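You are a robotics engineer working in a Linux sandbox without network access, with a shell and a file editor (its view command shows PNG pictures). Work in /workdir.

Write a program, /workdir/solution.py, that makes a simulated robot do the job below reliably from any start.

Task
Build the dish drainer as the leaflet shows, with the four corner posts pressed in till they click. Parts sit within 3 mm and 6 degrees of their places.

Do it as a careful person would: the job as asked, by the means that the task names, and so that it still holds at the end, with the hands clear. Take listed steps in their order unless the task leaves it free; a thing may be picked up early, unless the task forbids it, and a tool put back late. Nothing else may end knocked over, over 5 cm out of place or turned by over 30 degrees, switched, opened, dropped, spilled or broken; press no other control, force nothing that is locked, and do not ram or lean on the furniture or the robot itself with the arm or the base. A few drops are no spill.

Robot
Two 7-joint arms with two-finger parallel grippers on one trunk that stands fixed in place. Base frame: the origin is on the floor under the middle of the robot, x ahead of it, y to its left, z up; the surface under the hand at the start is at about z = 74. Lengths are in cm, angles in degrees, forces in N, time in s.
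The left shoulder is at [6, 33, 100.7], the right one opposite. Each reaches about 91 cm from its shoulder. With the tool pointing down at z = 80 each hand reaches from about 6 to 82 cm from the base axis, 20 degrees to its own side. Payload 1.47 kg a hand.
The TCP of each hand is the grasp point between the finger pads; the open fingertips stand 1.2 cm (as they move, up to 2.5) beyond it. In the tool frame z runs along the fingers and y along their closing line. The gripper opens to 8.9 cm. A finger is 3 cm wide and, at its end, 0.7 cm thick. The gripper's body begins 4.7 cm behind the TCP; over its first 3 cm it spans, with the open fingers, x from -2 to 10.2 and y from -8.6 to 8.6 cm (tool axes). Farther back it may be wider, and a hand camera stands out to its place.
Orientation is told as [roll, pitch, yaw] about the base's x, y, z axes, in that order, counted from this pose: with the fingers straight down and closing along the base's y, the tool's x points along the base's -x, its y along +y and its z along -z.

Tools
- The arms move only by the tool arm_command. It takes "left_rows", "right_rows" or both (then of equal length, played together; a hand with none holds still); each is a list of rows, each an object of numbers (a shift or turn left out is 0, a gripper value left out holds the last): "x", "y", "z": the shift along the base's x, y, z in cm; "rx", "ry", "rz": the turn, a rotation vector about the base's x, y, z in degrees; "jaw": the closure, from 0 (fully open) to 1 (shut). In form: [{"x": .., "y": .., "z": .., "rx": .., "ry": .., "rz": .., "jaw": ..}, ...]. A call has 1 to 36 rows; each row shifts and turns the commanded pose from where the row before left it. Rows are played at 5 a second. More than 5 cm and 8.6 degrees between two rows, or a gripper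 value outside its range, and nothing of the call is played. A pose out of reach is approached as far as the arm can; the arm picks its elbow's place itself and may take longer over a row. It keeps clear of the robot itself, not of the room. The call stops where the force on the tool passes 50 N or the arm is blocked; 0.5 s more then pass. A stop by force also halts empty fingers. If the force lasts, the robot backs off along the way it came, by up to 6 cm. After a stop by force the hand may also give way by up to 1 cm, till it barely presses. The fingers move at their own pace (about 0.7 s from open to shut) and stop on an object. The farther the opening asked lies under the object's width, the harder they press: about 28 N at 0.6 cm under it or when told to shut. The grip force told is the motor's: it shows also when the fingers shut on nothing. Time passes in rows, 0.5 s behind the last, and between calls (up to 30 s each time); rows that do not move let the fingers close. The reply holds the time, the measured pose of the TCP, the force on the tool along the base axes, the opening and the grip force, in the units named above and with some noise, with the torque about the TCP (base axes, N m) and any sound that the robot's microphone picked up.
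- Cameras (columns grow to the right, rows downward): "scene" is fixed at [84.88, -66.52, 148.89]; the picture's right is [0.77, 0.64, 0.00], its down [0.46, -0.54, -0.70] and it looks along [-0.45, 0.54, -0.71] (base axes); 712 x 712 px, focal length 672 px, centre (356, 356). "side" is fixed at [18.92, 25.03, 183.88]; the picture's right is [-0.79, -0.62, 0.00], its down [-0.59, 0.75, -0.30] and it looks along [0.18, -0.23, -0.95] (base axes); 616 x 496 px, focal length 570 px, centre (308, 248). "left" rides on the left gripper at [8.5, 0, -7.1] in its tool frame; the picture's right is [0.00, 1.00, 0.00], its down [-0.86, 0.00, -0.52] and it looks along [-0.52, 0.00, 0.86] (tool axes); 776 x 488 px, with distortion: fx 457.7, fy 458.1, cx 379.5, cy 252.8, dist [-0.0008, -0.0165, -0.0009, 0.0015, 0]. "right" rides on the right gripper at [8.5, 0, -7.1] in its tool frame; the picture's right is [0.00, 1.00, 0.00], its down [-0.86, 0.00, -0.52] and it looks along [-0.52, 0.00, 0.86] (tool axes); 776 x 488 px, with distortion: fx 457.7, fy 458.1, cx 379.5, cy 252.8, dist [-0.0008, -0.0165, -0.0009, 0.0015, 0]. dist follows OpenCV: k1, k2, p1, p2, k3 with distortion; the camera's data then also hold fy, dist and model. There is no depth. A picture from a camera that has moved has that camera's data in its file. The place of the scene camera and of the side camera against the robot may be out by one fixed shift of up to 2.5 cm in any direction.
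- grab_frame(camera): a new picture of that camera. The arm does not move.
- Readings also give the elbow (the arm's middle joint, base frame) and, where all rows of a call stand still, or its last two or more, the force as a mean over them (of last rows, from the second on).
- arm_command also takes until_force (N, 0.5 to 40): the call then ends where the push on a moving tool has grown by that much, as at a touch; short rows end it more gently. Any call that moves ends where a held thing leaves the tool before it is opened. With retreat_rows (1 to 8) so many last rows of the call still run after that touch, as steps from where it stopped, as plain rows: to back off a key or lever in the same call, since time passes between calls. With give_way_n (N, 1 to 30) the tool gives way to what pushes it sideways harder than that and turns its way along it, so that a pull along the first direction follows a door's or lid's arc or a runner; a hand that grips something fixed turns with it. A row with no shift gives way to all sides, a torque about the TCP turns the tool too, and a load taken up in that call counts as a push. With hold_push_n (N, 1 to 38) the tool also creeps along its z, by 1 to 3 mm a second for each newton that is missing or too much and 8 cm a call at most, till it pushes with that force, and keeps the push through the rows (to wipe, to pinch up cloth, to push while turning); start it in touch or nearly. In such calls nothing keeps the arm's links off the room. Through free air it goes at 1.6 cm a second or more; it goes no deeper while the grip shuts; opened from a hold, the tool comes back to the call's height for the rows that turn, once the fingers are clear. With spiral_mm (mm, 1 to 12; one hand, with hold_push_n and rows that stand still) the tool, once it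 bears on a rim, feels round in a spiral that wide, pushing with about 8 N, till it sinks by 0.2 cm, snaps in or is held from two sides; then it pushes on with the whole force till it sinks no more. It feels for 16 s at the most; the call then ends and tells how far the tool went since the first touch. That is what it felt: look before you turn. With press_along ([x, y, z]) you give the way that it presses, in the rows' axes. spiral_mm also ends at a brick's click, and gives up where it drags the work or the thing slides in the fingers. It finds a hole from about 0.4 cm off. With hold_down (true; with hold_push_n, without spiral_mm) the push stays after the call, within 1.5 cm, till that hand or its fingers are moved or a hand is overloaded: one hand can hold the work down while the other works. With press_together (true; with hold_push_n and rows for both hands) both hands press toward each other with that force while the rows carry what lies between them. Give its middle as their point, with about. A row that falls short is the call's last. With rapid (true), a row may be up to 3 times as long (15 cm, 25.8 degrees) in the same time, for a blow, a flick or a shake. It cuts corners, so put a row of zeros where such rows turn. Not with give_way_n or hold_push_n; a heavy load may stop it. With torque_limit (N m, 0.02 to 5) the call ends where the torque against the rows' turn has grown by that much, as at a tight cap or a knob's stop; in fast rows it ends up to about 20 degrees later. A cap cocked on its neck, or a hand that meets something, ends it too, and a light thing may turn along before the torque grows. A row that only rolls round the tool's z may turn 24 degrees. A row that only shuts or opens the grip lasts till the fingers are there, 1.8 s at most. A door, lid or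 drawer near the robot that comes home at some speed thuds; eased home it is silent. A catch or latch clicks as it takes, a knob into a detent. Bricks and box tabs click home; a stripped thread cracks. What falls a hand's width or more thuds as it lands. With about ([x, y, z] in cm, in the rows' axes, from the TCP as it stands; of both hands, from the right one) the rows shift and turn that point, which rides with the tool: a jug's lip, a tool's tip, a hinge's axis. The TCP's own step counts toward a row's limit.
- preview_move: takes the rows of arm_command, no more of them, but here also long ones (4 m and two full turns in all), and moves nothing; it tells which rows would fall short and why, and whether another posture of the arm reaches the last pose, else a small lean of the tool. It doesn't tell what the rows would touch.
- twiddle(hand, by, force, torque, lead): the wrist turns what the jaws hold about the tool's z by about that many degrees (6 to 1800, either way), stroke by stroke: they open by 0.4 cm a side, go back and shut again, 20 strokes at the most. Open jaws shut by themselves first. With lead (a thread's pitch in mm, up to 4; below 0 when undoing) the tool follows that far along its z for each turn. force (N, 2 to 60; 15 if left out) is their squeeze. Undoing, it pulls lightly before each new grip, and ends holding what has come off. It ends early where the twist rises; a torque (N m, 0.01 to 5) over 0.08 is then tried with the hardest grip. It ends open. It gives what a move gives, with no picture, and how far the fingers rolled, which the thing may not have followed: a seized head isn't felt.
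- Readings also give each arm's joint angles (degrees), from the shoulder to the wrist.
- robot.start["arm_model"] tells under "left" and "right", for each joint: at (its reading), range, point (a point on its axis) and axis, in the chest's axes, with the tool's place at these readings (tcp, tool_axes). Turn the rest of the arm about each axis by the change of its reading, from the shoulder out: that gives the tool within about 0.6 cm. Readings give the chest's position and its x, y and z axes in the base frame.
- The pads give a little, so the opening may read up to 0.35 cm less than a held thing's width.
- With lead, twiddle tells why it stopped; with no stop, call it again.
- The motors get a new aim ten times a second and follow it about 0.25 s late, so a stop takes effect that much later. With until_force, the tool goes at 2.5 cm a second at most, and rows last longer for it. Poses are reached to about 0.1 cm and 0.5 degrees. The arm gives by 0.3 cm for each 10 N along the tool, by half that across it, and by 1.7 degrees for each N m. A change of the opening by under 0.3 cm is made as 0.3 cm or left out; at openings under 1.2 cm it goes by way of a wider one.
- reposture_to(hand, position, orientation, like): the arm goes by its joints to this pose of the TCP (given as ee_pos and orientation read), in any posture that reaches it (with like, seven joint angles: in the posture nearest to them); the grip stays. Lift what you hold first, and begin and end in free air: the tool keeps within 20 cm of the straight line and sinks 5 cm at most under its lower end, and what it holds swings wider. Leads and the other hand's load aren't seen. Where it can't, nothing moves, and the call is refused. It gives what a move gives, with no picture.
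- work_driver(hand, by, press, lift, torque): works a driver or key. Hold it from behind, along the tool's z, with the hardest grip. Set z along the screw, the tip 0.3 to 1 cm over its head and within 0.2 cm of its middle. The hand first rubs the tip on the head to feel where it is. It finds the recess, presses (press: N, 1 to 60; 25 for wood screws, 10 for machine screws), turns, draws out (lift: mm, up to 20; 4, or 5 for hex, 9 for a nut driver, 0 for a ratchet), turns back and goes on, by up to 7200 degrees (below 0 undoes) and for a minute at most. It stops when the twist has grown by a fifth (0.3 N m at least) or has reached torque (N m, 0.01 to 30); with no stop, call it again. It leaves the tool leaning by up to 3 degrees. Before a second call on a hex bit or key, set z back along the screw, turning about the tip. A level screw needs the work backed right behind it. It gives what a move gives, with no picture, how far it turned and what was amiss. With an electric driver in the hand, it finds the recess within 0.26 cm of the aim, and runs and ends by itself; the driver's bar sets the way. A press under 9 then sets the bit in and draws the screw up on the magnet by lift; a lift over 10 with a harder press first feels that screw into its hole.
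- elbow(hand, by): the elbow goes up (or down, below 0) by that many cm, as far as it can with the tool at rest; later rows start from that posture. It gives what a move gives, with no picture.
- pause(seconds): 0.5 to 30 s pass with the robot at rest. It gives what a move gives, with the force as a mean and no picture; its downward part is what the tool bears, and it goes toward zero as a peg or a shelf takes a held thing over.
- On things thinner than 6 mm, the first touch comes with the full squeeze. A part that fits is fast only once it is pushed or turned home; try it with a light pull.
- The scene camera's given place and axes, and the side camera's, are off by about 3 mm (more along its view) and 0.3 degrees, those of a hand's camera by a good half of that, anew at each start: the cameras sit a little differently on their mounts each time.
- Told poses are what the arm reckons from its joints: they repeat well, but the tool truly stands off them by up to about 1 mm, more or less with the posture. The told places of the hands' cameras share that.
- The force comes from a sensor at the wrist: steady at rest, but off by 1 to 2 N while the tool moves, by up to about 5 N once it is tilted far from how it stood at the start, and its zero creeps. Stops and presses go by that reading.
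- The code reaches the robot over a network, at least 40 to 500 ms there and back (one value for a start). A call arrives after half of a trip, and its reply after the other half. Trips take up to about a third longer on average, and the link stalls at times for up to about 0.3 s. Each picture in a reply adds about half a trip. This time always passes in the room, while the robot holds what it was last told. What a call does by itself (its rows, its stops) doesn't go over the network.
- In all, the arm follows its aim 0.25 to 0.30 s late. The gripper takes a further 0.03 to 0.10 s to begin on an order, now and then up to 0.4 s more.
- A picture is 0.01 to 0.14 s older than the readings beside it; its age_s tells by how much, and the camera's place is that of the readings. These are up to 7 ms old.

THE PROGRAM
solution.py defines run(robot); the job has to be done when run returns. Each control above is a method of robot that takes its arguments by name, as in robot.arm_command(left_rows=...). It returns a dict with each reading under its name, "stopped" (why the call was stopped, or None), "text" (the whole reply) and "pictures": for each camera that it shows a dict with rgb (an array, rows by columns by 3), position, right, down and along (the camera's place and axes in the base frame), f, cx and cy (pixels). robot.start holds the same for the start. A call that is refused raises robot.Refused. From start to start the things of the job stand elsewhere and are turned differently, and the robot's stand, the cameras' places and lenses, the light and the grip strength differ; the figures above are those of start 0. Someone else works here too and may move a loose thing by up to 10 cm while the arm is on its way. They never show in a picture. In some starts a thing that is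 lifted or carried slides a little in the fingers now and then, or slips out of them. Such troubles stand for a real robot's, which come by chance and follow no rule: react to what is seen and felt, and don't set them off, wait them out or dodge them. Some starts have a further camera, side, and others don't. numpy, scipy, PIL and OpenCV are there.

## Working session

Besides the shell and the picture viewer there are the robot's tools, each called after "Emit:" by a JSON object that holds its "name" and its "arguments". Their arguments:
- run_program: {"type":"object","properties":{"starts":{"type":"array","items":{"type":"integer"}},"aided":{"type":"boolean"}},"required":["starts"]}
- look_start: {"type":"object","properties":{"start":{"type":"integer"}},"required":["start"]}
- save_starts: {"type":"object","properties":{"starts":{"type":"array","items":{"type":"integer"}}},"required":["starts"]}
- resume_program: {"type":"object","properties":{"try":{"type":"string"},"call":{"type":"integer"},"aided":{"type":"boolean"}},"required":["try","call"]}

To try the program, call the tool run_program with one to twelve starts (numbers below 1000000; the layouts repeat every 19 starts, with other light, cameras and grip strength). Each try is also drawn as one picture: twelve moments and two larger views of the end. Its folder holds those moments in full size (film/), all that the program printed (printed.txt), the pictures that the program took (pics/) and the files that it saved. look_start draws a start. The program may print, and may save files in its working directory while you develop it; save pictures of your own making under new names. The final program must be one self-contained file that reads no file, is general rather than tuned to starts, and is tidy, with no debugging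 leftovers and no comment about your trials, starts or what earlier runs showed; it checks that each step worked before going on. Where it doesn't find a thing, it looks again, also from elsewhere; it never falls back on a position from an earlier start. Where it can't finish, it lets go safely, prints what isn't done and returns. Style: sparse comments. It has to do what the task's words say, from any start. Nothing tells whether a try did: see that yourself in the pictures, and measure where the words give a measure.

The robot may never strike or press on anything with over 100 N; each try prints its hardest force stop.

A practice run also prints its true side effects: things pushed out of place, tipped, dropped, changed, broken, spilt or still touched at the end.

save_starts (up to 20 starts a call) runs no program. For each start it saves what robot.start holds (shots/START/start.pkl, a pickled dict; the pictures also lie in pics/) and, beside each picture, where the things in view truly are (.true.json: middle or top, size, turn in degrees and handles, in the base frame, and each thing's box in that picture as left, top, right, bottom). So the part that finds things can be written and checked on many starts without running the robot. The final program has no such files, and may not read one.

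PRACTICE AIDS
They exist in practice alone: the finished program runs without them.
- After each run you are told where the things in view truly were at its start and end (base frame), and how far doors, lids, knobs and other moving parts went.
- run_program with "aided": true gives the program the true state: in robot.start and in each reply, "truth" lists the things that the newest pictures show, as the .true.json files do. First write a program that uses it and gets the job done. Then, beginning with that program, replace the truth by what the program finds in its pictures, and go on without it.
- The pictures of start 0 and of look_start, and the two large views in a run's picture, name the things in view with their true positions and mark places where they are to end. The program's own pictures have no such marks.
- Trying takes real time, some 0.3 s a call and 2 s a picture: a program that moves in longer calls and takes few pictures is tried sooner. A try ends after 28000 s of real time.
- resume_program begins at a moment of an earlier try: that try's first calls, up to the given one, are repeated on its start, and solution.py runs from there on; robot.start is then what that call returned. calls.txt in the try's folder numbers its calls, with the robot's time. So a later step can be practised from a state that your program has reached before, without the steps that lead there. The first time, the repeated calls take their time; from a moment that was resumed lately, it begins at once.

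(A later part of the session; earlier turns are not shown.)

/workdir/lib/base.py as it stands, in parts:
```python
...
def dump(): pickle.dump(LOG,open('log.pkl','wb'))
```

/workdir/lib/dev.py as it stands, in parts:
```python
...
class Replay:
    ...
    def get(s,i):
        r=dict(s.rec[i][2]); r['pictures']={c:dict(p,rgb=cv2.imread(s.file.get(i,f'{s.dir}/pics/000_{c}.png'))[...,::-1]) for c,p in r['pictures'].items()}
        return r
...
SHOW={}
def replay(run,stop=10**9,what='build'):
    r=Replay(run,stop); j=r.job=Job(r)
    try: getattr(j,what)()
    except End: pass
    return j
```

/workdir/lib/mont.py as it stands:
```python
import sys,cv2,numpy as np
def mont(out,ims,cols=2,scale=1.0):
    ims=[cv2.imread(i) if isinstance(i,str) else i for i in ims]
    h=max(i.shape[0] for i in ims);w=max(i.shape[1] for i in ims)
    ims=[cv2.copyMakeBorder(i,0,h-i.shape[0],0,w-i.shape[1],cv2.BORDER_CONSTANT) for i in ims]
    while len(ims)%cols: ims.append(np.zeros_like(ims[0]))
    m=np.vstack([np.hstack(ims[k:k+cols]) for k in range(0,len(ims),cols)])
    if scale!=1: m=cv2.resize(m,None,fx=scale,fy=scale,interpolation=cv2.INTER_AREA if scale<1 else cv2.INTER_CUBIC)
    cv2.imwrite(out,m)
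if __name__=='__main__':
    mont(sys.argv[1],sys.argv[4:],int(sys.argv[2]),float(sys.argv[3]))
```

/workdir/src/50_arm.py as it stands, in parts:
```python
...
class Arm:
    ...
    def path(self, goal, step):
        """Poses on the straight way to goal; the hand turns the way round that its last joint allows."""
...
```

```bash
cd /workdir && cat src/50_arm.py src/60_plan.py
```

```text
# ---------------------------------------------------------------- the arms

UPRIGHT = np.diag([-1., 1., -1., 1.])
OPEN = 8.9


class Trouble(Exception):
    """A step did not go as planned."""


class Lost(Exception):
    """The job cannot go on."""


def lean_of(T):
    return unit(np.cross(T[:3, 2], EZ)) * np.radians(angle(T[:3, 2], -EZ))


def heading(T):
    """The tool's yaw with its lean taken out."""
    return np.degrees(np.arctan2(-T[1, 0] - T[0, 1], T[1, 1] - T[0, 0]))


def tool_at(state):
    """The tool's pose from position, heading and lean."""
    return shifted(twist(np.r_[0, 0, 0, state[4:]]) @ frame(yaw=state[3]) @ UPRIGHT, state[:3])


class Arm:
    def __init__(self, robot, side, arms):
        self.robot, self.side, self.arms = robot, side, arms
        self.sign = 1 if side == 'left' else -1
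        self.shoulder = np.add(robot.start['chest position'], robot.start['arm_model'][side]['point'][1])
        self.lens = Body(None, np.eye(4))
        self.read(robot.start)
        self.mount, self.looks = inv(self.T) @ told_camera(robot.start['pictures'][side]), 1
        self.limit = 99.

    def read(self, reply):
        self.T = frame(reply[self.side + '_ee_pos'], *reply[self.side + '_orientation'][::-1]) @ UPRIGHT
        self.width = reply[self.side + '_grip_width']
        self.force = np.array(reply[self.side + '_contact_force'])
        self.elbow = reply[self.side + '_elbow'] - self.shoulder
        self.roll = 180 + self.sign * reply[self.side + '_joint angles'][6]

    def pose(self, view=None):
        return self.T if view is None else view.hands[self.side][0]

    def view(self, picture):
        return View(picture, self.lens, {a.side: (a.T, a.width) for a in self.arms})

    def look(self):
        """Takes a picture; the camera's place tells the hand's pose more finely than the readings do."""
        picture = self.robot.grab_frame(camera=self.side)['pictures'][self.side]
        self.looks += 1
        self.mount = self.mount @ twist(untwist(inv(self.T @ self.mount) @ told_camera(picture)) / self.looks)
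        self.T = told_camera(picture) @ inv(self.mount)
        return self.view(picture)

    def wrist(self, T):
        """The way from the shoulder to the wrist joint."""
        z = T[:3, 2]
        d = T[:3, 3] - 24.7 * z - self.shoulder
        return d - 7.6 * unit(d - (d @ z) * z)

    def bearing(self, T):
        d = self.wrist(T)
        return np.degrees(np.arctan2(d[1], d[0]))

    def spare(self, T):
        return 63.9 - norm(self.wrist(T))

    def winding(self, T):
        """How far the last joint stands from the middle of its range."""
        return wrap(heading(T) - self.bearing(T) - 180)

    def strain(self, T):
        """The cost of working at T and of lifting from there."""
        if T[2, 2] > -.52 or -self.sign * T[1, 3] > self.limit:
            return np.inf
        spare, winding = min(self.spare(T), self.spare(shifted(T, 7 * EZ))), abs(self.winding(T))
        return np.inf if spare < 0 or winding > 152 else max(0, 3 - spare) / 3 + max(0, winding - 70) / 60

    def pulled_in(self, T):
        while self.spare(T) < 0 and T[0, 3] > 25:
            T = shifted(T, -.2 * unit(self.wrist(T) * (1, 1, 0)))
        return T

    def path(self, goal, step):
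        """Poses on the straight way to goal; the hand turns the way round that its last joint allows."""
        a, b = (np.r_[T[:3, 3], heading(T), lean_of(T)] for T in (self.T, goal))
        if abs(wrap(b[3] - a[3])) < 8:
            b[3] = a[3] + wrap(b[3] - a[3])
        else:
            middle = self.bearing(self.T) + self.roll
            a[3], b[3] = middle + wrap(a[3] - middle), self.bearing(goal) + 180 + self.winding(goal)
        n = max(1, norm((b - a)[:3]) / step, (abs(b[3] - a[3]) + np.degrees(norm((b - a)[4:]))) / 8)
        return [tool_at(s) for s in np.linspace(a, b, int(np.ceil(n)) + 1)[1:]]

    def call(self, control, **arguments):
        self.reply = getattr(self.robot, control)(**arguments)
        for arm in self.arms:
            arm.read(self.reply)
        return self.reply['stopped']

    def follow(self, poses, step=4.5, **options):
        """Moves through the poses; returns why the move was stopped, or None. The arm aims in
        steps of 1 mm and half a degree, so shifts are rounded and very small turns left out."""
        moves = np.array([np.r_[(B - A)[:3, 3], np.degrees(untwist(B @ inv(A))[3:])] for A, B in zip([self.T] + poses, poses)])
        moves[-1, :3] += moves[:, :3].sum(0).round(1) - moves[:, :3].sum(0)
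        if np.abs(moves[:, 3:]).sum(0).max() < .3:
            moves[:, 3:] = 0
        rows = []
        for move in moves:
            n = int(np.ceil(max(norm(move[:3]) / step, norm(move[3:]) / 8.4, .1)))
            rows += [dict(zip(('x', 'y', 'z', 'rx', 'ry', 'rz'), map(float, move / n)))] * n
        for i in range(0, len(rows), 36):
            if stopped := self.call('arm_command', **{self.side + '_rows': rows[i:i + 36]}, **options):
                return stopped

    def shift(self, d, step=2., **options):
        return self.follow([shifted(self.T, d)], step, **options)

    def jaw(self, width):
        self.call('arm_command', **{self.side + '_rows': [dict(jaw=float(np.clip(1 - width / OPEN, 0, 1)))]})

    def raise_elbow(self):
        """The elbow drifts sideways as the arm works, and could swing out into the room."""
        last = np.inf
        while 6 < (drift := abs(self.elbow @ unit(np.cross(EZ, self.wrist(self.T))))) < last - 1:
            last = drift
            self.call('elbow', hand=self.side, by=8)

    def fly(self, poses):
        """Follows a long way through free air, minding the elbow where the arm folds."""
        cuts = [i for i, T in enumerate(poses) if i == 0 or i % 3 == 0 and norm(self.wrist(T)[:2]) < 27]
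        for i, j in zip(cuts, cuts[1:] + [len(poses)]):
            self.raise_elbow()
            if stopped := self.follow(poses[i:j]):
                raise Trouble(stopped)
        if norm((self.T - poses[-1])[:3, 3]) > 1 or norm(untwist(inv(self.T) @ poses[-1])[3:]) > .07:
            dbg('SHORT', self.T, poses[-1], self.reply['text'][-400:])
            raise Trouble('a pose was out of reach')


# ---------------------------------------------------------------- choosing grips

# A grasp holds the tool's pose on the part. A rough one will only do to move the part to a better spot.
Grasp = namedtuple('Grasp', 'cost pose width rough')
Plan = namedtuple('Plan', 'cost part slot arm grasp take leave opening', defaults=[None] * 7)
BARS = ('runner', 'rail')


class Slot(Body):
    """A place for a part, which goes down by depth from where it first meets it. After being let go
    the part lies at lands."""

    def __init__(self, kind, local, parent, depth=0., lands=None):
        super().__init__(kind, local, parent)
        self.depth, self.lands = depth, local if lands is None else lands


@functools.cache
def symmetries(kind):
    middle = frame(SHAPES[kind].middle)
    flips = (0, 180) if kind in ('runner', 'rail', 'divider') else (0,)
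    return [middle @ frame(yaw=yaw, roll=flip) @ inv(middle)
            for yaw in range(0, 360, 15 if kind in ('post', 'peg') else 180) for flip in flips]


@functools.cache
def grasps(kind):
    found = []

    def add(F, width, cost=0., depth=1.1, leans=(0, 12, 24, 35, 45, -12, -24, -40), rolls=(0,), rough=False):
        """The jaws close along F's y, and the pads come down to its origin."""
        for lean, roll in itertools.product(leans, rolls):
            a, b = np.radians(np.abs([lean, roll]))
            G = F @ frame((0, 0, depth * np.cos(a) + 1.5 * np.sin(a) + (width / 2 + 1.15) * np.sin(b)), 0, lean, roll)
            price = cost + (lean / 22) ** 2 * (1 if lean > 0 else 3) + (roll / 12) ** 2
            found.append(Grasp(price, G @ UPRIGHT @ frame((0, 0, depth - finger_reach(width))), width, rough))

    if kind in BARS:
        hx, hy, hz = SHAPES[kind].solids[0][1]
        for x in np.array((0, -.3, .3, -.6, .6)) * hx:
            for low in (.3, .7, 1.):
                add(frame((x, 0, low)), 2 * hy, abs(x) / 4 + 3 * (low - .3), .65)
            add(frame((x, 0, .2)), 2 * hy, abs(x) / 4, .65, (0, 15, 30), (-19, -12, 12, 19), True)
            add(frame((x, hy - .75, hz), roll=-90), 2 * hz, abs(x) / 4, .4, (0, 12), rough=True)
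    else:
        turn, width, low = dict(hoop=(90, .6, 7.), holder=(90, 5., 6.), divider=(0, .3, 8.), post=(0, 1.4, 4.3), peg=(0, 1.3, 3.9))[kind]
        add(frame((0, 0, low), turn), width)
    return sorted(found, key=lambda g: g.cost)


def release_width(grasp, slot):
    return max(grasp.width + (.8 if slot.lands is slot.local else .45), 1.3)


def way_out(T):
    """The direction nearest to straight up in which open fingers slide off a part."""
    return unit(EZ - T[2, 1] * T[:3, 1])


class Planner:
    """Finds the arm and the grasp that suit both where a part lies and where it is to go."""

    def __init__(self, arms, solids, failed):
        self.arms, self.solids, self.failed = arms, solids, failed
        self.choices, self.fits, self.around = (functools.cache(f) for f in (self._choices, self._fits, self._around))

    def _choices(self, arm, body, g):
        T, G = body.pose(), grasps(body.kind)[g].pose
        costs = [(arm.strain(T @ S @ G), s) for s, S in enumerate(symmetries(body.kind))]
        return sorted(c for c in costs if c[0] < np.inf)

    def _around(self, body):
        return Solids([s for s in self.solids if s[3] is not body]).near(body.pose()[:3, 3], 22)

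    def _fits(self, body, g, s, width):
        T = body.pose() @ symmetries(body.kind)[s] @ grasps(body.kind)[g].pose
        skin, need = hand_skin(width)
        for rise in (0, 1, 2.5, 5):
            P = put(T, skin) + rise * way_out(T)
            if (self.around(body).least(P, .6) < need).any():
                return False
        return True

    def best(self, arm, body, g, widths):
        for extra, width in zip((0, 1.5), widths):
            for cost, s in self.choices(arm, body, g):
                if self.fits(body, g, s, width):
                    return cost + extra, symmetries(body.kind)[s] @ grasps(body.kind)[g].pose, width

    def plan(self, part, slot, rough=False):
        found = Plan(np.inf)
        for (g, grasp), arm in itertools.product(enumerate(grasps(part.kind)), self.arms):
            cost = grasp.cost + 2 * self.failed.count((part, arm, g))
            if cost >= found.cost or grasp.rough > rough or not self.choices(arm, part, g) or not self.choices(arm, slot, g):
                continue
            if cost + self.choices(arm, part, g)[0][0] + self.choices(arm, slot, g)[0][0] < found.cost:
                take = self.best(arm, part, g, (grasp.width + 1.7, grasp.width + .9))
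                leave = take and self.best(arm, slot, g, (release_width(grasp, slot),))
                if leave and cost + take[0] + leave[0] < found.cost:
                    found = Plan(cost + take[0] + leave[0], part, slot, arm, g, take[1], leave[1], take[2])
        return found

    def room_for(self, slot, part):
        P = put(slot.parent.pose() @ slot.lands, slot.shape.skin)
        others = Solids([s for s in self.solids if s[3] not in (part, None) and s[0][2, 3] > TABLE + .6 * (s[3] is slot.parent)])
        return others.least(P, 1).min() > .9

    def detour(self, part, slot, spots):
        """The first of two moves, by way of a spot where the part can be gripped anew."""
        best = np.inf, Plan(np.inf)
        for spot in spots:
            first = self.plan(part, spot, True)
            if first.cost < best[0]:
                cost = first.cost + self.plan(Body(part.kind, spot.lands, spot.parent), slot).cost
                best = min(best, (cost, first), key=lambda b: b[0])
        return best[1]
```

```bash
cd /workdir && cat src/70_job.py; cat lib/hook.py lib/dev.py lg.sh build.py
```

```text
# ---------------------------------------------------------------- the job

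# What stands ready on each board, and how deep it sits there.
STOCK = dict(
    rack=[('hoop', frame((8, (i - 2.5) * 4.1, 1.2), 90), 2.2) for i in range(6)],
    tray=[('divider', frame((-7, -1, 1.3), 90), 1.9)] + [('rail', frame((0, y, 1)), 0) for y in (-7.4, -12.2)]
    + [(kind, frame((x, y, z)), depth) for kind, y, z, depth in (('peg', 5.5, 1.4, 1.2), ('post', 10.8, 1.2, 1.8))
       for x in (-10.5, -3.5, 3.5, 10.5)])


class Relief:
    """The heights of everything on the table, widened by 2 cm."""

    def __init__(self, bodies):
        self.z = np.full((140, 200), TABLE + 3, np.float32)
        for body in bodies:
            P = put(body.pose(), body.shape.skin)
            np.maximum.at(self.z, self.cells(P), P[:, 2])
        self.z = cv2.dilate(self.z, np.ones((5, 5)))

    def cells(self, P):
        return tuple(np.clip((P[:, :2] + (0, 100)).round().astype(int), 0, (139, 199)).T)

    def lift(self, P):
        return (self.z[self.cells(P)] - P[:, 2]).max() + 1.2


class Job:
    def __init__(self, robot):
        self.robot, self.arms, self.bodies = robot, [], []
        self.arms += [Arm(robot, side, self.arms) for side in ('right', 'left')]
        self.placed, self.homes, self.failed = {}, [], []
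        self.wall = 50.

    def add(self, kind, local, parent=None):
        self.bodies.append(Body(kind, local, parent))
        return self.bodies[-1]

    def other(self, arm):
        return self.arms[1 - self.arms.index(arm)]

    def outline(self, arm):
        """Points on a hand and its load, in the tool frame."""
        return np.vstack([hand_skin(round(arm.width, 1))[0]] + [put(b.local, b.shape.skin) for b in self.bodies if b.parent is arm])

    def relief(self):
        return Relief([b for b in self.bodies if not isinstance(b.parent, Arm)])

    def planner(self):
        room = [(frame((50, 0, TABLE - 10)), (100, 200, 10), False, None), (frame((50, self.wall + 10, 100)), (100, 10, 100), False, None)]
        return Planner(self.arms, room + [s for b in self.bodies for s in b.solids()], self.failed)

    def travel(self, arm, goal):
        """Goes up as far as needed, across and down."""
        skin, relief, way = self.outline(arm), self.relief(), [arm.T] + arm.path(goal, 4.4)
        poses, height = way, 0
        for _ in range(3):
            lifts = [(T[2, 3], relief.lift(put(T, skin))) for T in poses]
            height = max([height] + [z + lift for z, lift in lifts if lift > .01])
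            poses = [arm.pulled_in(shifted(T, max(0, height - T[2, 3]) * EZ)) for T in way]
        arm.fly(poses[:1] + poses + [poses[-1], goal])

    def make_way(self, arm):
        """Parks the other arm beside the work, half stretched."""
        other = self.other(arm)
        y = self.centre[1] + (47 if other.sign > 0 else -55)
        spot = frame((other.shoulder[0] + np.sqrt(max(400, 47 ** 2 - (y - other.shoulder[1]) ** 2)), y, 103), 180) @ UPRIGHT
        if norm((other.T - spot)[:3, 3]) > 3:
            self.travel(other, spot)

    def peer(self, arm, point, distance, winding, pitch):
        """Takes a picture of a point from as near to the asked place as the arm can get."""
        d = point - arm.shoulder
        T = frame(yaw=np.degrees(np.arctan2(d[1], d[0])) + 180 + winding, pitch=pitch) @ UPRIGHT
        camera, skin, relief = T @ arm.mount, self.outline(arm), self.relief()
        T = shifted(T, point - put(camera, distance * EZ))
        for _ in range(2):
            P = put(T, skin)
            T = arm.pulled_in(shifted(T, (0, min(0, self.wall - 2 - P[:, 1].max()), max(0, relief.lift(P)))))
        self.travel(arm, T)
        return arm.look()

    def find_fixture(self, kind, views, centre, half, yaws, tone=0.):
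        score, T = propose(TopView(views, centre, half, self.bodies), kind, [frame((0, 0, TABLE))], yaws, tone, 1)[0]
        body = Body(kind, T)
        share = fit(views, [body], [level(body, .5, 2)], self.bodies + [body], .5)[body][0]
        dbg('fixture', kind, score, body.local, share)
        return body.local

    def survey(self):
        right, left = self.arms
        first = [arm.view(self.robot.start['pictures'][arm.side]) for arm in self.arms]
        base = self.base = self.add('base', self.find_fixture('base', first, (56, 0), (34, 36), np.arange(-110, -69, 2.)))
        centre = self.centre = base.local[:3, 3].copy()
        self.wall, right.limit, left.limit = centre[1] + 61, centre[1] + 21, 29 - centre[1]
        leaflet = self.add('leaflet', frame(centre + (16, 0, 0)))
        self.seen, self.boards = {}, []
        for arm, kind in zip(self.arms, ('tray', 'rack')):
            self.make_way(arm)
            views = [self.peer(arm, centre, 30, winding, pitch) for winding, pitch in ((-110, 0), (0, 15), (110, 0))[::arm.sign]]
            free = [Free(arm.lens, .25, .3), level(base, .3, .5)] + [Free(v.slack, .04, 0) for v in views]
            share = fit(views, [base], free, self.bodies, .5)[base]
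            dbg('lens', arm.lens.local, base.local, share, [v.slack.local[:3, 3] for v in views])
            middle = centre + (-2, arm.sign * 34, 0)
            side = [self.peer(arm, middle, 38, winding, pitch) for winding, pitch in ((100, 10), (0, 15), (-100, 10))[::arm.sign]]
            self.seen[arm] = views + side
            board = self.add(kind, self.find_fixture(kind, side, middle, 26, np.arange(-24, 25, 1.5)))
            self.boards.append(board)
            for part, local, depth in STOCK[kind]:
                self.homes.append(Slot(part, local, board, depth))
                self.add(part, local, board)
            group = [b for b in self.bodies if board in b.line()]
            shares = fit(side, group, [level(board, .3, 1)] + [Free(v.slack, .04, 0) for v in side], self.bodies, .3)
            dbg('group', board.local, [s for s, n in shares.values()])
            for loose in ('holder',) if kind == 'tray' else ('runner', 'runner'):
                share, T = search(loose, side, middle, 32, self.bodies)
                dbg('loose', loose, T, share)
                self.add(loose, T)
        self.bodies.remove(leaflet)
        views = first + [v for arm in self.arms for v in self.seen[arm][:3]]
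        self.add('leaflet', self.find_fixture('leaflet', views, centre + (20, 0, 0), (14, 34), np.arange(-12, 13, 1.5), 1))

    def family(self, body):
        root = body.line()[-1]
        return root, [b for b in self.bodies if root in b.line()]

    def find_again(self, part, arm):
        """Looks for a part that is not where it was believed to be: nearby, then all over the table."""
        last = part.pose()
        self.bodies.remove(part)
        near = np.r_[put(last, part.shape.middle)[:2], TABLE + 1]
        wide = sorted((self.centre + (-4, y, 1) for y in (-34, 0, 34)), key=lambda p: norm(p - near))
        for point, distance, half in [(near, 30, 18)] + [(p, 38, 30) for p in wide]:
            if -arm.sign * (point[1] - self.centre[1]) > 5:
                arm = self.other(arm)
            self.make_way(arm)
            arm.jaw(OPEN)
            views = [self.peer(arm, point, distance, winding, 10) for winding in (100, 0, -100)]
            rated, T = max(settle_on(part.kind, last, views, self.bodies, .7), search(part.kind, views, point, half, self.bodies), key=lambda f: f[0])
            dbg('found', part.kind, rated, T)
            if rated > .5:
                part.parent, part.local = None, T
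                self.bodies.append(part)
                return
        raise Lost(f'a {part.kind} is not to be found')

    def examine(self, plan):
        """Hovers over the part and makes sure of its pose."""
        arm, part = plan.arm, plan.part
        before, views = part.pose(), []
        if part.parent is None:
            winding = arm.winding(before @ plan.take)
            views.append(self.peer(arm, put(before, part.shape.middle), 22, winding - np.copysign(70, winding), 0))
        self.travel(arm, shifted(before @ plan.take, 7 * EZ if part.parent is None else 5 * EZ))
        views.append(arm.look())
        if part.parent is None:
            part.local = settle_on(part.kind, before, views, [b for b in self.bodies if b is not part], .5)[1]
        else:
            root, group = self.family(part)
            own = dict(rail=level(part, .3, 1), divider=Free(part, (.1, .1, 0), (3, 0, 1))).get(part.kind, Free(part, (.02, .02, 0), .4))
            fit(views, group, [level(root, .15, .2), own], self.bodies, .7 if part.kind == 'divider' else .3)
        share = fit(views[-1:], [part], [], self.bodies)[part]
        dbg('pre', part.kind, share, 'moved', inv(before) @ part.pose(), 'local', part.local)
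        if share[0] < .35:
            raise Trouble(f'the {part.kind} is no longer where it was')
        return norm(put(part.pose(), part.shape.skin) - put(before, part.shape.skin)).max() < .6

    def pick(self, plan):
        arm, part, grasp = plan.arm, plan.part, grasps(plan.part.kind)[plan.grasp]
        goal = part.pose() @ plan.take
        way = (2.5 if part.kind in BARS else 4) * way_out(goal)
        if arm.follow(arm.path(shifted(goal, way), 3)) or arm.shift(-way, 1., until_force=6):
            dbg('BUMP', arm.reply['text'][-300:], arm.T, goal)
            raise Trouble('the fingers met something')
        arm.jaw(0)
        dbg(' grip', arm.width, arm.force, inv(goal) @ arm.T)
        if not -.2 < arm.width - grasp.width < (.6 if grasp.rough else .2):
            raise Trouble('the grip missed')
        part.attach(arm)
        if not grasp.rough:
            part.local = twist(untwist(part.local @ plan.take) * (1, 0, 1, 0, 1, 0)) @ inv(plan.take)
        if arm.shift(3 * EZ, 1.):
            raise Trouble('the lift was stopped')

    def aim(self, plan, grasped):
        """Looks at the held part and at its place, and corrects both."""
        arm, part = plan.arm, plan.part
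        view, (root, group) = arm.look(), self.family(plan.slot)
        pivot = frame(put(plan.take, 1.4 * EZ), heading(plan.take))
        part.local = grasped
        grip, base = Free(part, (.05, .03, 0), (.5, 0, .3), pivot), level(root, .1, .1)
        shares = fit([view], group + [part], [grip, base], self.bodies, .3)
        tight = part.local
        wide = Free(part, (.3, .05, .3), (1, 5, .5), pivot)
        share = fit([view], [part], [wide], self.bodies, .3)[part]
        dbg(' aim part', shares[part], 'base', shares[root], 'grip', grip.x * (1, 1, 1, 57.3, 57.3, 57.3), 'base', base.x[:2], 'wide', share[0], wide.x * (1, 1, 1, 57.3, 57.3, 57.3), 'w', arm.width)
        part.local = tight

    def place(self, plan):
        arm, part, slot = plan.arm, plan.part, plan.slot
        turn, grasped = plan.leave @ inv(plan.take), part.local

        def tool(height):
            return shifted(slot.pose() @ turn @ inv(part.local), height * EZ)

        self.travel(arm, tool(slot.depth + 4))
        if slot.depth:
            self.aim(plan, grasped)
        for attempt in range(4):
            for _ in range(2):
                if arm.follow(arm.path(tool(slot.depth + .5), 2)):
                    raise Trouble('the way down was stopped')
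                if slot.depth:
                    self.aim(plan, grasped)
                if np.abs(untwist(tool(0) @ inv(arm.T))[3:]).max() < np.radians(.6):
                    break
            miss = (slot.pose() - part.pose() @ inv(turn))[:3, 3] * (1, 1, 0)
            if np.abs(miss).max() > .05:
                arm.shift(miss)
            seat = tool(0)[2, 3]
            stopped = arm.shift((seat - .8 - arm.T[2, 3]) * EZ, .25, until_force=6)
            short = arm.T[2, 3] - seat
            dbg(' down', attempt, 'miss', miss[:2], 'short', short, arm.force, bool(stopped), [l for l in arm.reply['text'].split('\n') if 'sound' in l or 'click' in l])
            if short < (.7 if part.kind == 'post' else .3) or not slot.depth:
                break
            arm.shift((slot.depth + .5 - short) * EZ, 1.)
        else:
            raise Trouble(f'the {part.kind} would not go in')
        if part.kind == 'post':
            stopped = arm.shift(-1.5 * EZ, .15, until_force=30)
            dbg(' press', arm.T[2, 3] - seat, arm.force, arm.reply['text'].split('right_elbow')[-1][20:], list(arm.reply)[-9:])
        arm.jaw(release_width(grasps(part.kind)[plan.grasp], slot))
        part.parent, part.local = slot.parent, slot.lands
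        arm.shift(6 * way_out(arm.T), 1.5)

    def check(self, plan):
        arm, part, slot = plan.arm, plan.part, plan.slot
        view = arm.look()
        own = Free(part, (.03, .03, 0), (.2, 3, .3), frame(.8 * EZ)) if part.kind == 'hoop' else loosely(part, .2, 2)
        shares = fit([view], self.family(slot)[1], [own, level(self.base, .1, .15)], self.bodies, .6 if part.kind == 'hoop' else .3)
        dbg(' check', shares[part], inv(slot.local) @ part.local)
        part.local = slot.local
        self.placed[slot] = part

    def spots(self, part, planner):
        """Free places where a part can be set down; a bar that lies on its side is tipped over there."""
        found = [h for h in self.homes if h.kind == part.kind and h.depth and all(norm((b.pose() - h.pose())[:3, 3]) > 1 for b in self.bodies)]
        if part.kind in BARS + ('holder',):
            places = [(-6, y, 0) for y in (-10, -5, 0, 5, 10)] + [(x, y, 90) for x in (-11, -7, -3) for y in (-3, 3)]
            for board, (x, y, yaw) in itertools.product(self.boards, places):
                flat = frame((x, y, 1), yaw)
                if not planner.room_for(Slot(part.kind, flat, board), part):
                    continue
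                if part.kind in BARS and abs(part.pose()[2, 2]) < .65:
                    edges = [frame((0, s * part.shape.solids[0][1][1], 0)) for s in (-1, 1)]
                    found += [Slot(part.kind, flat @ E @ frame(roll=roll) @ inv(E), board, 0, flat) for E, roll in zip(edges, (40, -40))]
                else:
                    found.append(Slot(part.kind, flat, board))
        return found

    def choose(self, slots):
        parts = [b for b in self.bodies if b.kind == slots[0].kind and b not in self.placed.values()]
        planner = self.planner()
        plans = [[planner.plan(p, s) for s in slots] for p in parts]
        costs = np.array([[min(p.cost, 99) for p in row] for row in plans])
        for i, j in sorted(zip(*linear_sum_assignment(costs)), key=lambda k: costs[k]):
            plan = plans[i][j] if costs[i, j] < 99 else planner.detour(parts[i], slots[j], self.spots(parts[i], planner))
            if plan.arm:
                return plan
        raise Lost(f'no {slots[0].kind} can be gripped and brought to its place')

    def recover(self, plan):
        arm, part = plan.arm, plan.part
        if part.parent is arm:
            if arm.width > .15:
                raise Lost('still holding')
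            part.attach(None)
        else:
            arm.jaw(plan.opening)
        arm.shift(4 * way_out(arm.T))
        self.find_again(part, arm)

    def step(self, kind, depth, places):
        slots = [Slot(kind, frame(p), parent, depth) for parent, p in places]
        while todo := [s for s in slots if s not in self.placed]:
            plan = self.choose(todo)
            dbg('==', kind, plan.arm.side, plan.cost, plan.take, plan.slot.local, 'direct' if plan.slot in slots else 'VIA')
            try:
                self.make_way(plan.arm)
                plan.arm.jaw(plan.opening)
                if self.examine(plan):
                    self.pick(plan)
                    self.place(plan)
                    if plan.slot in slots:
                        self.check(plan)
                    elif not plan.slot.depth:
                        plan.part.attach(None)
            except Trouble as trouble:
                dbg('TROUBLE', str(trouble), plan.arm.T, plan.arm.width)
                self.failed.append((plan.part, plan.arm, plan.grasp))
                if len(self.failed) > 5:
                    raise Lost('too much went wrong')
                self.recover(plan)
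        return [self.placed[s] for s in slots]

    def build(self):
        self.survey()
        base = self.base
        self.step('runner', 1.4, [(base, (RUNNER_X, s * RUNNER_Y, FLOOR)) for s in (-1, 1)])
        self.step('hoop', 1.6, [(base, (RUNNER_X + x, 0, FLOOR)) for x in HOOP_HOLES])
        holder, = self.step('holder', 1.2, [(base, (FRAME_X, 0, FLOOR))])
        self.step('divider', 8.25, [(holder, (0, 0, .25))])
        self.step('post', 1.75, [(base, (i * SOCKET_X, j * SOCKET_Y, FLOOR)) for i, j in SIGNS])
        rails = self.step('rail', 1.5, [(base, (0, s * SOCKET_Y, FLOOR + SHOULDER)) for s in (-1, 1)])
        self.step('peg', 1.2, [(rail, (x, 0, .2)) for rail in rails for x in PEG_HOLES])


def run(robot):
    Job(robot).build()


# ---- dev hook
import pickle, time, traceback
NCALL = [0]
def _fmt(a):
    if isinstance(a, str): return a
    if isinstance(a, np.ndarray) and a.shape == (4, 4):
        e = Rotation.from_matrix(a[:3, :3]).as_euler('xyz', degrees=True)
        return '<%.2f %.2f %.2f|%.1f %.1f %.1f>' % (*a[:3, 3], *e)
    if isinstance(a, (list, tuple, np.ndarray)): return '(' + ' '.join(map(_fmt, a)) + ')'
    if isinstance(a, (float, np.floating)): return '%.2f' % a
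    return str(a)
LOGF = []
def dbg(*a):
    import warnings
    with warnings.catch_warnings():
        warnings.simplefilter('ignore')
        s = '%d ' % NCALL[0] + ' '.join(map(_fmt, a))
    print(s, file=LOGF[0], flush=True) if LOGF else print(s)
class Recorder:
    def __init__(s, robot):
        s.robot, s.start, s.Refused = robot, robot.start, robot.Refused
        s.f = open('rec.pkl', 'wb'); s.save('start', {}, robot.start)
    def save(s, name, k, r):
        r = dict(r); r['pictures'] = {c: {a: b for a, b in p.items() if a != 'rgb'} for c, p in (r.get('pictures') or {}).items()}
        pickle.dump((name, k, r), s.f); s.f.flush()
    def __getattr__(s, name):
        def call(**k):
            r = getattr(s.robot, name)(**k); NCALL[0] += 1; s.save(name, k, r); return r
        return call
_run = run
def run(robot):
    LOGF.append(open('log.txt', 'w')); t = time.time()
    try: _run(Recorder(robot))
    except Exception: dbg(traceback.format_exc()); print(traceback.format_exc()[-300:])
    dbg('real', time.time() - t, 'cpu', time.process_time())
import glob,pickle,sys,numpy as np,cv2
sys.path.insert(0,'/workdir/lib')
from mont import mont
exec(compile(''.join(open(f).read() for f in sorted(glob.glob('/workdir/src/*.py'))+['/workdir/lib/hook.py']),'src','exec'))
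np.set_printoptions(precision=3,suppress=True,linewidth=170)
def draw(view,bodies,scene=None,zoom=1,box=None,gamma=.8):
    im=view.image.astype(np.float32); l,w=im[...,0],im[...,1]
    im=np.dstack([l-.7*w,l,l+.3*w]).clip(0,255); im=(255*(im/255)**gamma).astype(np.uint8)
    x0,y0,x1,y1=box or (0,0,*view.size)
    im=cv2.resize(im[y0:y1,x0:x1],None,fx=zoom,fy=zoom,interpolation=cv2.INTER_CUBIC)
    bl=view.blockers(scene or bodies)
    for b in bodies:
        e=Edges(view,b,bl)
        if len(e.index)<1: continue
        e.search(.05); s=e.support()
        for uv,q in zip(view.project(e.world()[0])[0],s):
            p=((uv-(x0,y0)+.5)*zoom-.5)
            c=(0,255,0) if q>.35 else (0,0,255)
            if zoom>=2: cv2.circle(im,tuple(int(round(a*16)) for a in p),14,c,-1,cv2.LINE_AA,4)
            else: cv2.circle(im,tuple(int(round(a*16)) for a in p),10,c,-1,cv2.LINE_AA,4)
    return im
def desc(T): return np.r_[T[:3,3],Rotation.from_matrix(T[:3,:3]).as_euler('xyz',degrees=True)]

class End(Exception): pass
class Replay:
    Refused=type('Refused',(Exception,),{})
    def __init__(s,run,stop=10**9):
        s.dir=glob.glob(f'/workdir/runs/{run:03d}_*')[0]; s.rec=[]; s.stop=stop
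        f=open(s.dir+'/rec.pkl','rb')
        try:
            while 1: s.rec.append(pickle.load(f))
        except EOFError: pass
        files=sorted(f for f in glob.glob(s.dir+'/pics/*.png') if not f.split('/')[-1].startswith('000'))
        s.file=dict(zip([i for i,r in enumerate(s.rec) if r[0]=='grab_frame'],files))
        NCALL[0]=0; s.start=s.get(0)
    def get(s,i):
        r=dict(s.rec[i][2]); r['pictures']={c:dict(p,rgb=cv2.imread(s.file.get(i,f'{s.dir}/pics/000_{c}.png'))[...,::-1]) for c,p in r['pictures'].items()}
        return r
    def __getattr__(s,name):
        def call(**k):
            i=NCALL[0]+1
            if name=='elbow' and not (i<len(s.rec) and s.rec[i][0]=='elbow'): return s.get(max(j for j in range(i) if s.rec[j][0]!='grab_frame'))
            while name!='elbow' and i<len(s.rec) and s.rec[i][0]=='elbow': i+=1
            # skip or hold arm commands so that small changes in the settling do not break the replay
            if name!='arm_command' or 'until_force' in k or 'jaw' in list(k.values())[0][0]:
                while name!='elbow' and i<len(s.rec) and (s.rec[i][0]=='elbow' or s.rec[i][0]=='arm_command' and s.plain(i)): i+=1
            elif i<len(s.rec) and not (s.rec[i][0]=='arm_command' and s.plain(i)):
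                j=i-1
                while s.rec[j][0]!='arm_command': j-=1
                return s.get(j)
            if i>=len(s.rec) or i>s.stop or s.rec[i][0]!=name: raise End(i)
            if i>NCALL[0]+1 and name=='grab_frame':
                for a in s.job.arms: a.read(s.rec[i-1][2])
            NCALL[0]=i; return s.get(i)
        return call
    def plain(s,i):
        k=s.rec[i][1]; return 'until_force' not in k and 'jaw' not in list(k.values())[0][0]
FITS=[]
_fit=fit
def fit(views,bodies,free,scene,reach=.4):
    r=_fit(views,bodies,free,scene,reach)
    if NCALL[0] in SHOW: FITS.append((NCALL[0],[draw(v,bodies,scene,**SHOW[NCALL[0]]) for v in views]))
    return r
SHOW={}
def replay(run,stop=10**9,what='build'):
    r=Replay(run,stop); j=r.job=Job(r)
    try: getattr(j,what)()
    except End: pass
    return j
#!/bin/bash
# lg.sh RUN [grep -v pattern] : compact log
f=$(ls -d /workdir/runs/$(printf %03d $1)_*)/log.txt
grep -v -e cand -e "${2:-aim part}" $f | grep -v '^ ' | cut -c1-260 | sed 's/-0\.00\b/0/g; s/\b0\.00\b/0/g; s/-0\.0\b/0/g; s/\b0\.0\b/0/g; s/\b0\././g; s/ True \[\]//' | awk '/==|TROUBLE/{printf "\n%s",$1} {$1=""; printf "%s;", $0}'; echo
import glob,sys,re
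s=''.join(open(f).read() for f in sorted(glob.glob('/workdir/src/*.py')))
mode=sys.argv[1] if len(sys.argv)>1 else 'dev'
if mode=='release': s=re.sub(r'(?m)^ *dbg\(.*\n','',s)
else: s+=open('/workdir/lib/hook.py').read()
if mode=='survey': s+='\nJob.build=Job.survey\n'
open('/workdir/solution.py','w').write(s)
```

```bash
cd /workdir && awk '$1>=155' runs/008_start0/log.txt | cut -c1-330 | head -50; ls runs/008_start0 runs/008_start0/pics | tail -30
```

```text
155  aim part (0.75 50) base (0.85 427) grip (-0.03 0.02 0.00 0.04 0.00 -0.12) base (-0.01 -0.01) wide 0.78 (-0.07 0.00 -0.02 -0.08 1.05 -0.04) w 0.60
157  aim part (0.82 50) base (0.78 374) grip (-0.03 0.02 0.00 0.06 0.00 -0.10) base (-0.00 -0.03) wide 0.83 (-0.12 0.00 0.07 -0.03 0.31 0.00) w 0.60
158  down 0 miss (0.01 -0.01) short -0.04 (-0.20 0.20 1.00) True ()
161  check (0.68 84) <-0.03 0.01 0.00|-0.0 -0.1 0.2>
161 == holder right 0.00 <0.00 0.00 8.27|180.0 0.0 -90.0> <9.40 0.00 0.72|0.0 0.0 0.0> direct
167 pre holder (0.63 182) moved <0.18 0.03 -0.02|0.2 -1.2 -0.0> local <54.30 -35.95 74.94|0.5 -0.9 88.1>
170  grip 5.00 (-0.40 0.10 2.00) <0.08 -0.10 -0.09|0.1 -0.1 -0.0>
173  aim part (0.59 133) base (0.84 130) grip (-0.06 0.01 0.00 0.21 0.00 -0.10) base (0.05 -0.01) wide 0.64 (0.00 -0.01 0.02 0.09 0.27 -0.25) w 5.00
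175  aim part (0.62 132) base (0.80 95) grip (-0.06 -0.00 0.00 0.31 0.00 -0.09) base (0.03 0.00) wide 0.67 (0.01 -0.01 0.01 0.11 0.34 -0.04) w 5.00
177  down 0 miss (0.06 -0.02) short 1.12 (0.20 0.20 -0.20) True ()
180  aim part (0.59 135) base (0.84 99) grip (-0.06 0.00 0.00 0.23 0.00 -0.16) base (-0.03 0.03) wide 0.66 (0.01 -0.01 0.02 0.12 0.34 -0.03) w 5.00
182  down 1 miss (0.01 -0.08) short 1.13 (-0.30 0.20 -0.10) True ()
185  aim part (0.60 133) base (0.80 94) grip (-0.05 0.00 0.00 0.34 0.00 0.00) base (0.02 -0.03) wide 0.67 (0.02 -0.01 -0.00 0.15 0.41 0.02) w 5.00
187  down 2 miss (0.08 -0.03) short 1.11 (-0.50 0.00 -0.10) True ()
190  aim part (0.61 134) base (0.84 100) grip (-0.06 0.01 0.00 0.22 0.00 -0.17) base (-0.01 0.02) wide 0.65 (0.03 -0.00 -0.01 0.03 0.40 -0.11) w 5.00
191  down 3 miss (-0.01 0.03) short 1.11 (-0.10 -0.10 -0.30) True ()
192 TROUBLE the holder would not go in <49.31 -11.58 84.81|-179.4 -0.2 -1.0> 5.00
192 Traceback (most recent call last):
  File "solution.py", line 1237, in step
    self.place(plan)
    ~~~~~~~~~~^^^^^^
  File "solution.py", line 1172, in place
    raise Trouble(f'the {part.kind} would not go in')
<run_path>.Trouble: the holder would not go in
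During handling of the above exception, another exception occurred:
Traceback (most recent call last):
  File "solution.py", line 1298, in run
    try: _run(Recorder(robot))
         ~~~~^^^^^^^^^^^^^^^^^
  File "solution.py", line 1263, in run
    Job(robot).build()
    ~~~~~~~~~~~~~~~~^^
  File "solution.py", line 1255, in build
    holder, = self.step('holder', 1.2, [(base, (FRAME_X, 0, FLOOR))])
              ~~~~~~~~~^^^^^^^^^^^^^^^^^^^^^^^^^^^^^^^^^^^^^^^^^^^^^^
  File "solution.py", line 1247, in step
    self.recover(plan)
    ~~~~~~~~~~~~^^^^^^
  File "solution.py", line 1220, in recover
    raise Lost('still holding')
<run_path>.Lost: still holding
192 real 339.33 cpu 40.07
161_left.json
161_left.png
167_left.json
167_left.png
170_left.json
170_left.png
175_left.json
175_left.png
178_left.json
178_left.png
185_left.json
185_left.png
187_left.json
187_left.png
192_left.json
192_left.png
196_right.json
196_right.png
198_right.json
198_right.png
205_right.json
205_right.png
207_right.json
207_right.png
212_right.json
212_right.png
218_right.json
218_right.png
223_right.json
223_right.png
```

```bash
cd /workdir && cat > t3.py <<'E'
import sys; sys.path.insert(0,'lib')
from dev import *
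import dev
dev.SHOW.update({167:dict(zoom=2),175:dict(zoom=2)})
j=replay(8,176)
ims=[(c,x) for c,x in dev.FITS]
print([c for c,x in ims])
cv2.imwrite('v/h1.png',[x for c,x in ims if c==175][0][0])
cv2.imwrite('v/h0.png',[x for c,x in ims if c==167][0][0])
pickle.dump(None,open('/tmp/x','wb'))
E
time python t3.py 2>&1 | tail -5 | cut -c1-250
```

```text
167 pre holder (0.63 182) moved <0.18 0.03 -0.02|0.2 -1.2 -0.0> local <54.30 -35.95 74.94|0.5 -0.9 88.1>
170  grip 5.00 (-0.40 0.10 2.00) <0.08 -0.10 -0.09|0.1 -0.1 -0.0>
173  aim part (0.59 133) base (0.84 130) grip (-0.06 0.01 0.00 0.21 0.00 -0.10) base (0.05 -0.01) wide 0.64 (0.00 -0.01 0.02 0.09 0.27 -0.25) w 5.00
175  aim part (0.62 132) base (0.80 95) grip (-0.06 -0.00 0.00 0.31 0.00 -0.09) base (0.03 0.00) wide 0.67 (0.01 -0.01 0.01 0.11 0.34 -0.04) w 5.00
[167, 167, 175, 175]
real	0m31.395s
user	0m29.899s
sys	0m2.093s
```

View /workdir/v/h1.png

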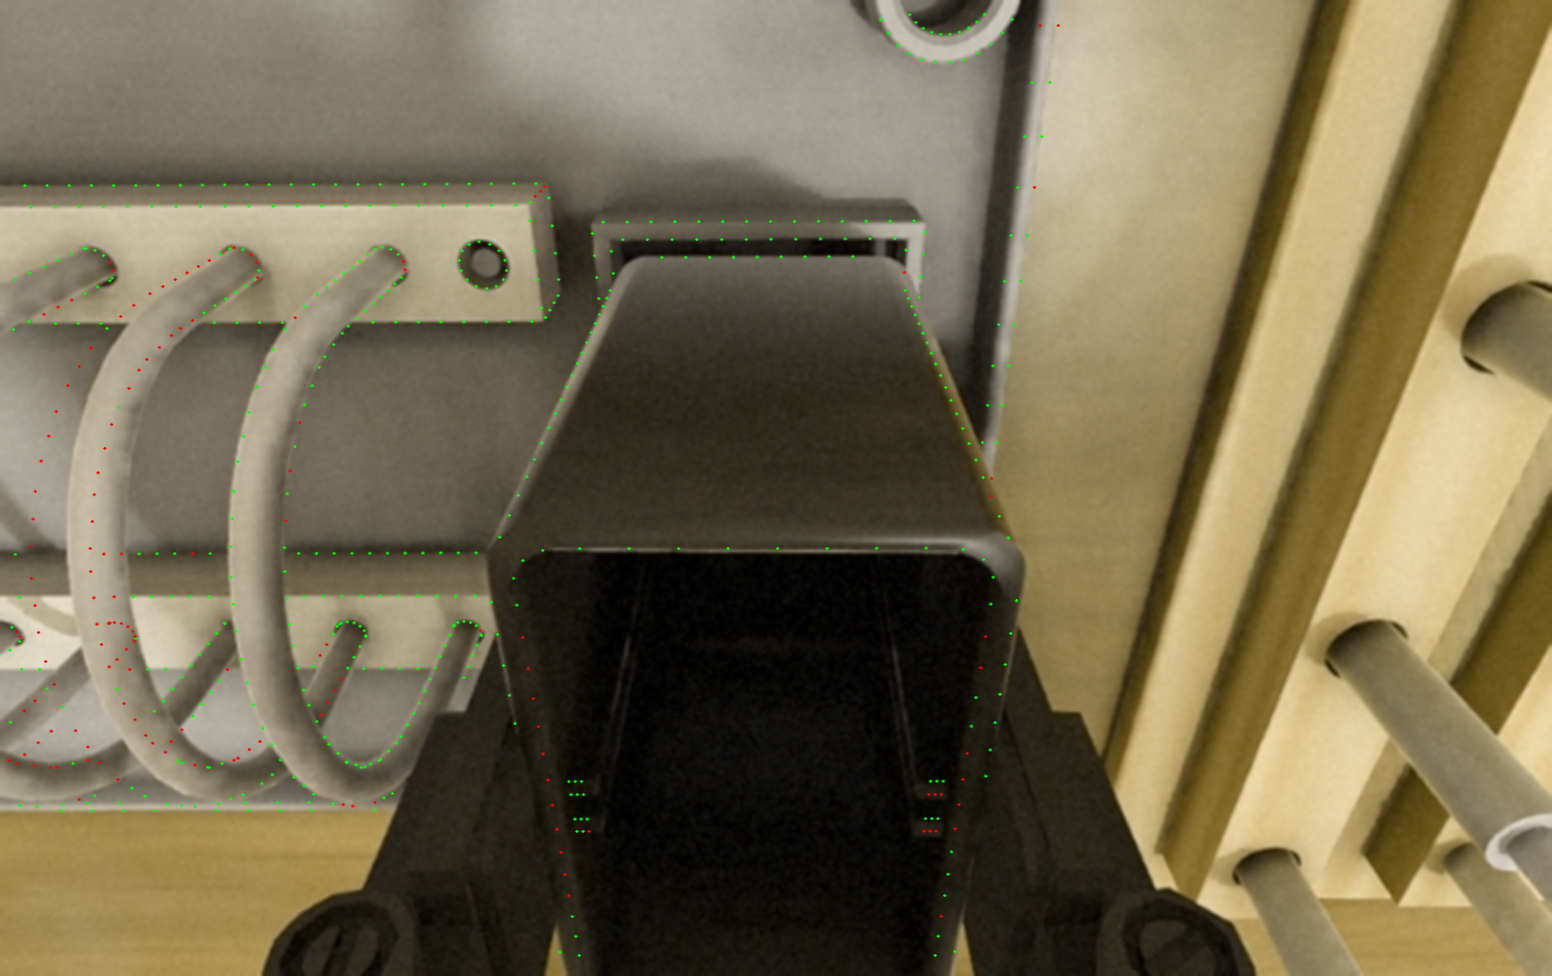

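```bash
cd /workdir && ls runs/008_start0; sed -n '1,6p;158,166p' runs/008_start0/calls.txt | cut -c1-200; python - <<'E'
import sys; sys.path.insert(0,'lib')
from dev import *
r=Replay(8)
print(r.rec[177][2]['text'])
print(r.rec[177][2].keys())
for t in r.start.get('truth',[]): print(t)
E
cat shots/0/pics/*scene*.true.json | head -c 2500
```

```text
calls.txt
film
film.png
log.txt
pics
printed.txt
rec.pkl
solution.py
1 7.2 s arm_command
2 8.6 s elbow
3 9.9 s elbow
4 12.6 s arm_command
5 12.8 s grab_frame
6 17.7 s arm_command
158 298.2 s arm_command
159 299.3 s arm_command
160 301.0 s arm_command
161 301.2 s grab_frame
162 305.6 s arm_command
163 306.7 s arm_command
164 310.3 s arm_command
165 310.5 s grab_frame
166 314.0 s arm_command
time: 328.9
left_ee_pos: [51.54, 44.76, 103.05]
left_orientation: [0.1, 0.2, -179.8]
left_contact_force: [-0.3, 0.4, 0.5]
left_moment: [-0.08, -0.04, 0.01]
left_grip_width: 1.4
left_grip_force: 0.0
left_joint angles: [-2.9, -1.8, -11.5, 108.5, -0.2, 73.1, -14.1]
left_elbow: [10.2, 34.31, 130.1]
right_ee_pos: [49.54, -11.44, 84.2]
right_orientation: [-0.3, -0.1, 179.0]
right_contact_force: [0.2, 0.2, -0.2]
right_moment: [0.06, -0.04, 0.03]
right_grip_width: 5.0
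right_grip_force: 28.0
right_joint angles: [36.0, 13.0, -10.1, 123.1, 3.7, 44.1, 24.5]
right_elbow: [15.9, -26.9, 128.1]
right joints allow a turn about the tool's z of: [190.0, -210.0]
chest position: [-0.01, 0.0, 100.71]
chest axes: [[1.0, 0.0, 0.0], [0.0, 1.0, 0.0], [0.0, 0.0, 1.0]]
stopped in row 6 (right hand): the force on the tool changed by as much as was asked; the commanded pose now lies on the row's line, as far along as the tool got
dict_keys(['stopped', 'text', 'time', 'left_ee_pos', 'left_orientation', 'left_contact_force', 'left_moment', 'left_grip_width', 'left_grip_force', 'left_joint angles', 'left_elbow', 'right_ee_pos', 'right_orientation', 'right_contact_force', 'right_moment', 'right_grip_width', 'right_grip_force', 'right_joint angles', 'right_elbow', "right joints allow a turn about the tool's z of", 'chest position', 'chest axes', 'stopped in row 6 (right hand)', 'pictures'])
{"time_s": 0.0, "things": [{"name": "drainer base", "centre": [49.5, -2.0, 75.2], "size": [28.0, 20.0, 2.5], "yaw": -91.0, "tilt": 0, "foot_top_z": [74.0, 76.5], "box": [336, 289, 541, 450]}, {"name": "hoop runner", "centre": [53.4, 44.5, 75.4], "size": [17.6, 2.0, 1.6], "yaw": -157.0, "tilt": 7, "foot_top_z": [74.0, 76.7], "box": [551, 221, 648, 252]}, {"name": "hoop runner", "centre": [39.9, 25.9, 75.8], "size": [17.6, 2.0, 1.6], "yaw": -117.0, "tilt": 0, "foot_top_z": [75.0, 76.6], "box": [440, 235, 530, 270]}, {"name": "plate hoop", "centre": [55.4, 38.2, 79.4], "size": [0.6, 8.7, 8.4], "yaw": -91.0, "tilt": 0, "foot_top_z": [75.2, 83.6], "box": [575, 216, 622, 256]}, {"name": "plate hoop", "centre": [55.3, 34.1, 79.4], "size": [0.6, 8.7, 8.4], "yaw": -91.0, "tilt": 0, "foot_top_z": [75.2, 83.6], "box": [564, 226, 612, 267]}, {"name": "plate hoop", "centre": [55.3, 30.0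, 79.4], "size": [0.6, 8.7, 8.4], "yaw": -91.0, "tilt": 0, "foot_top_z": [75.2, 83.6], "box": [552, 236, 601, 278]}, {"name": "plate hoop", "centre": [55.2, 25.9, 79.4], "size": [0.6, 8.7, 8.4], "yaw": -91.0, "tilt": 0, "foot_top_z": [75.2, 83.6], "box": [540, 247, 589, 290]}, {"name": "plate hoop", "centre": [55.1, 21.8, 79.4], "size": [0.6, 8.7, 8.4], "yaw": -91.0, "tilt": 0, "foot_top_z": [75.2, 83.6], "box": [528, 258, 577, 302]}, {"name": "plate hoop", "centre": [55.0, 17.7, 79.4], "size": [0.6, 8.7, 8.4], "yaw": -91.0, "tilt": 0, "foot_top_z": [75.2, 83.6], "box": [515, 270, 565, 314]}, {"name": "side rail", "centre": [48.1, -47.0, 75.7], "size": [27.0, 1.8, 1.4], "yaw": -2.0, "tilt": 0, "foot_top_z": [75.0, 76.4], "box": [140, 489, 301, 643]}, {"name": "side rail", "centre": [48.3, -42.2, 75.7], "size": [27.0, 1.8, 1.4], "yaw": -2.0, "tilt": 0, "foot_top_z": [75.0, 76.4], "box": [170, 466, 330, 612]}, {"name": "cup peg", "centre": [38.1, -29.0, 78.6], "size": [1.3, 1.3, 6.4], "yaw": -92.0, "tilt": 0, "foot_top_z": [75.4, 81.8], "box": [255, 396, 268, 427]}, {"name": "cup peg", "centre": [45.1, -29.2, 78.6], "size": [1.3, 1.3, 6.4], "yaw": -92.0, "tilt": 0, "foot_top_z": [75.4, 81.8], "box": [291, 423, 304, 454]}, {"name": "cup peg", "centre": [52.1, -29.4, 78.6], "size": [1.3, 1.3, 6.4], "yaw": -92.0, "tilt": 0, "foot_top_z": [75.4, 81.8], "box": [331, 452, 342, 483]}, {"name": "cup peg", "centre": [59.1, -29.6, 78.6], "size": [1.3, 1.3, 6.4], "yaw": -92.0, "tilt": 0, "foot_top_z": [75.4, 81.8], "box": [373, 483, 384, 514]}, {"name": "cutlery holder", "centre": [54.4, -36.0, 79.2]
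```

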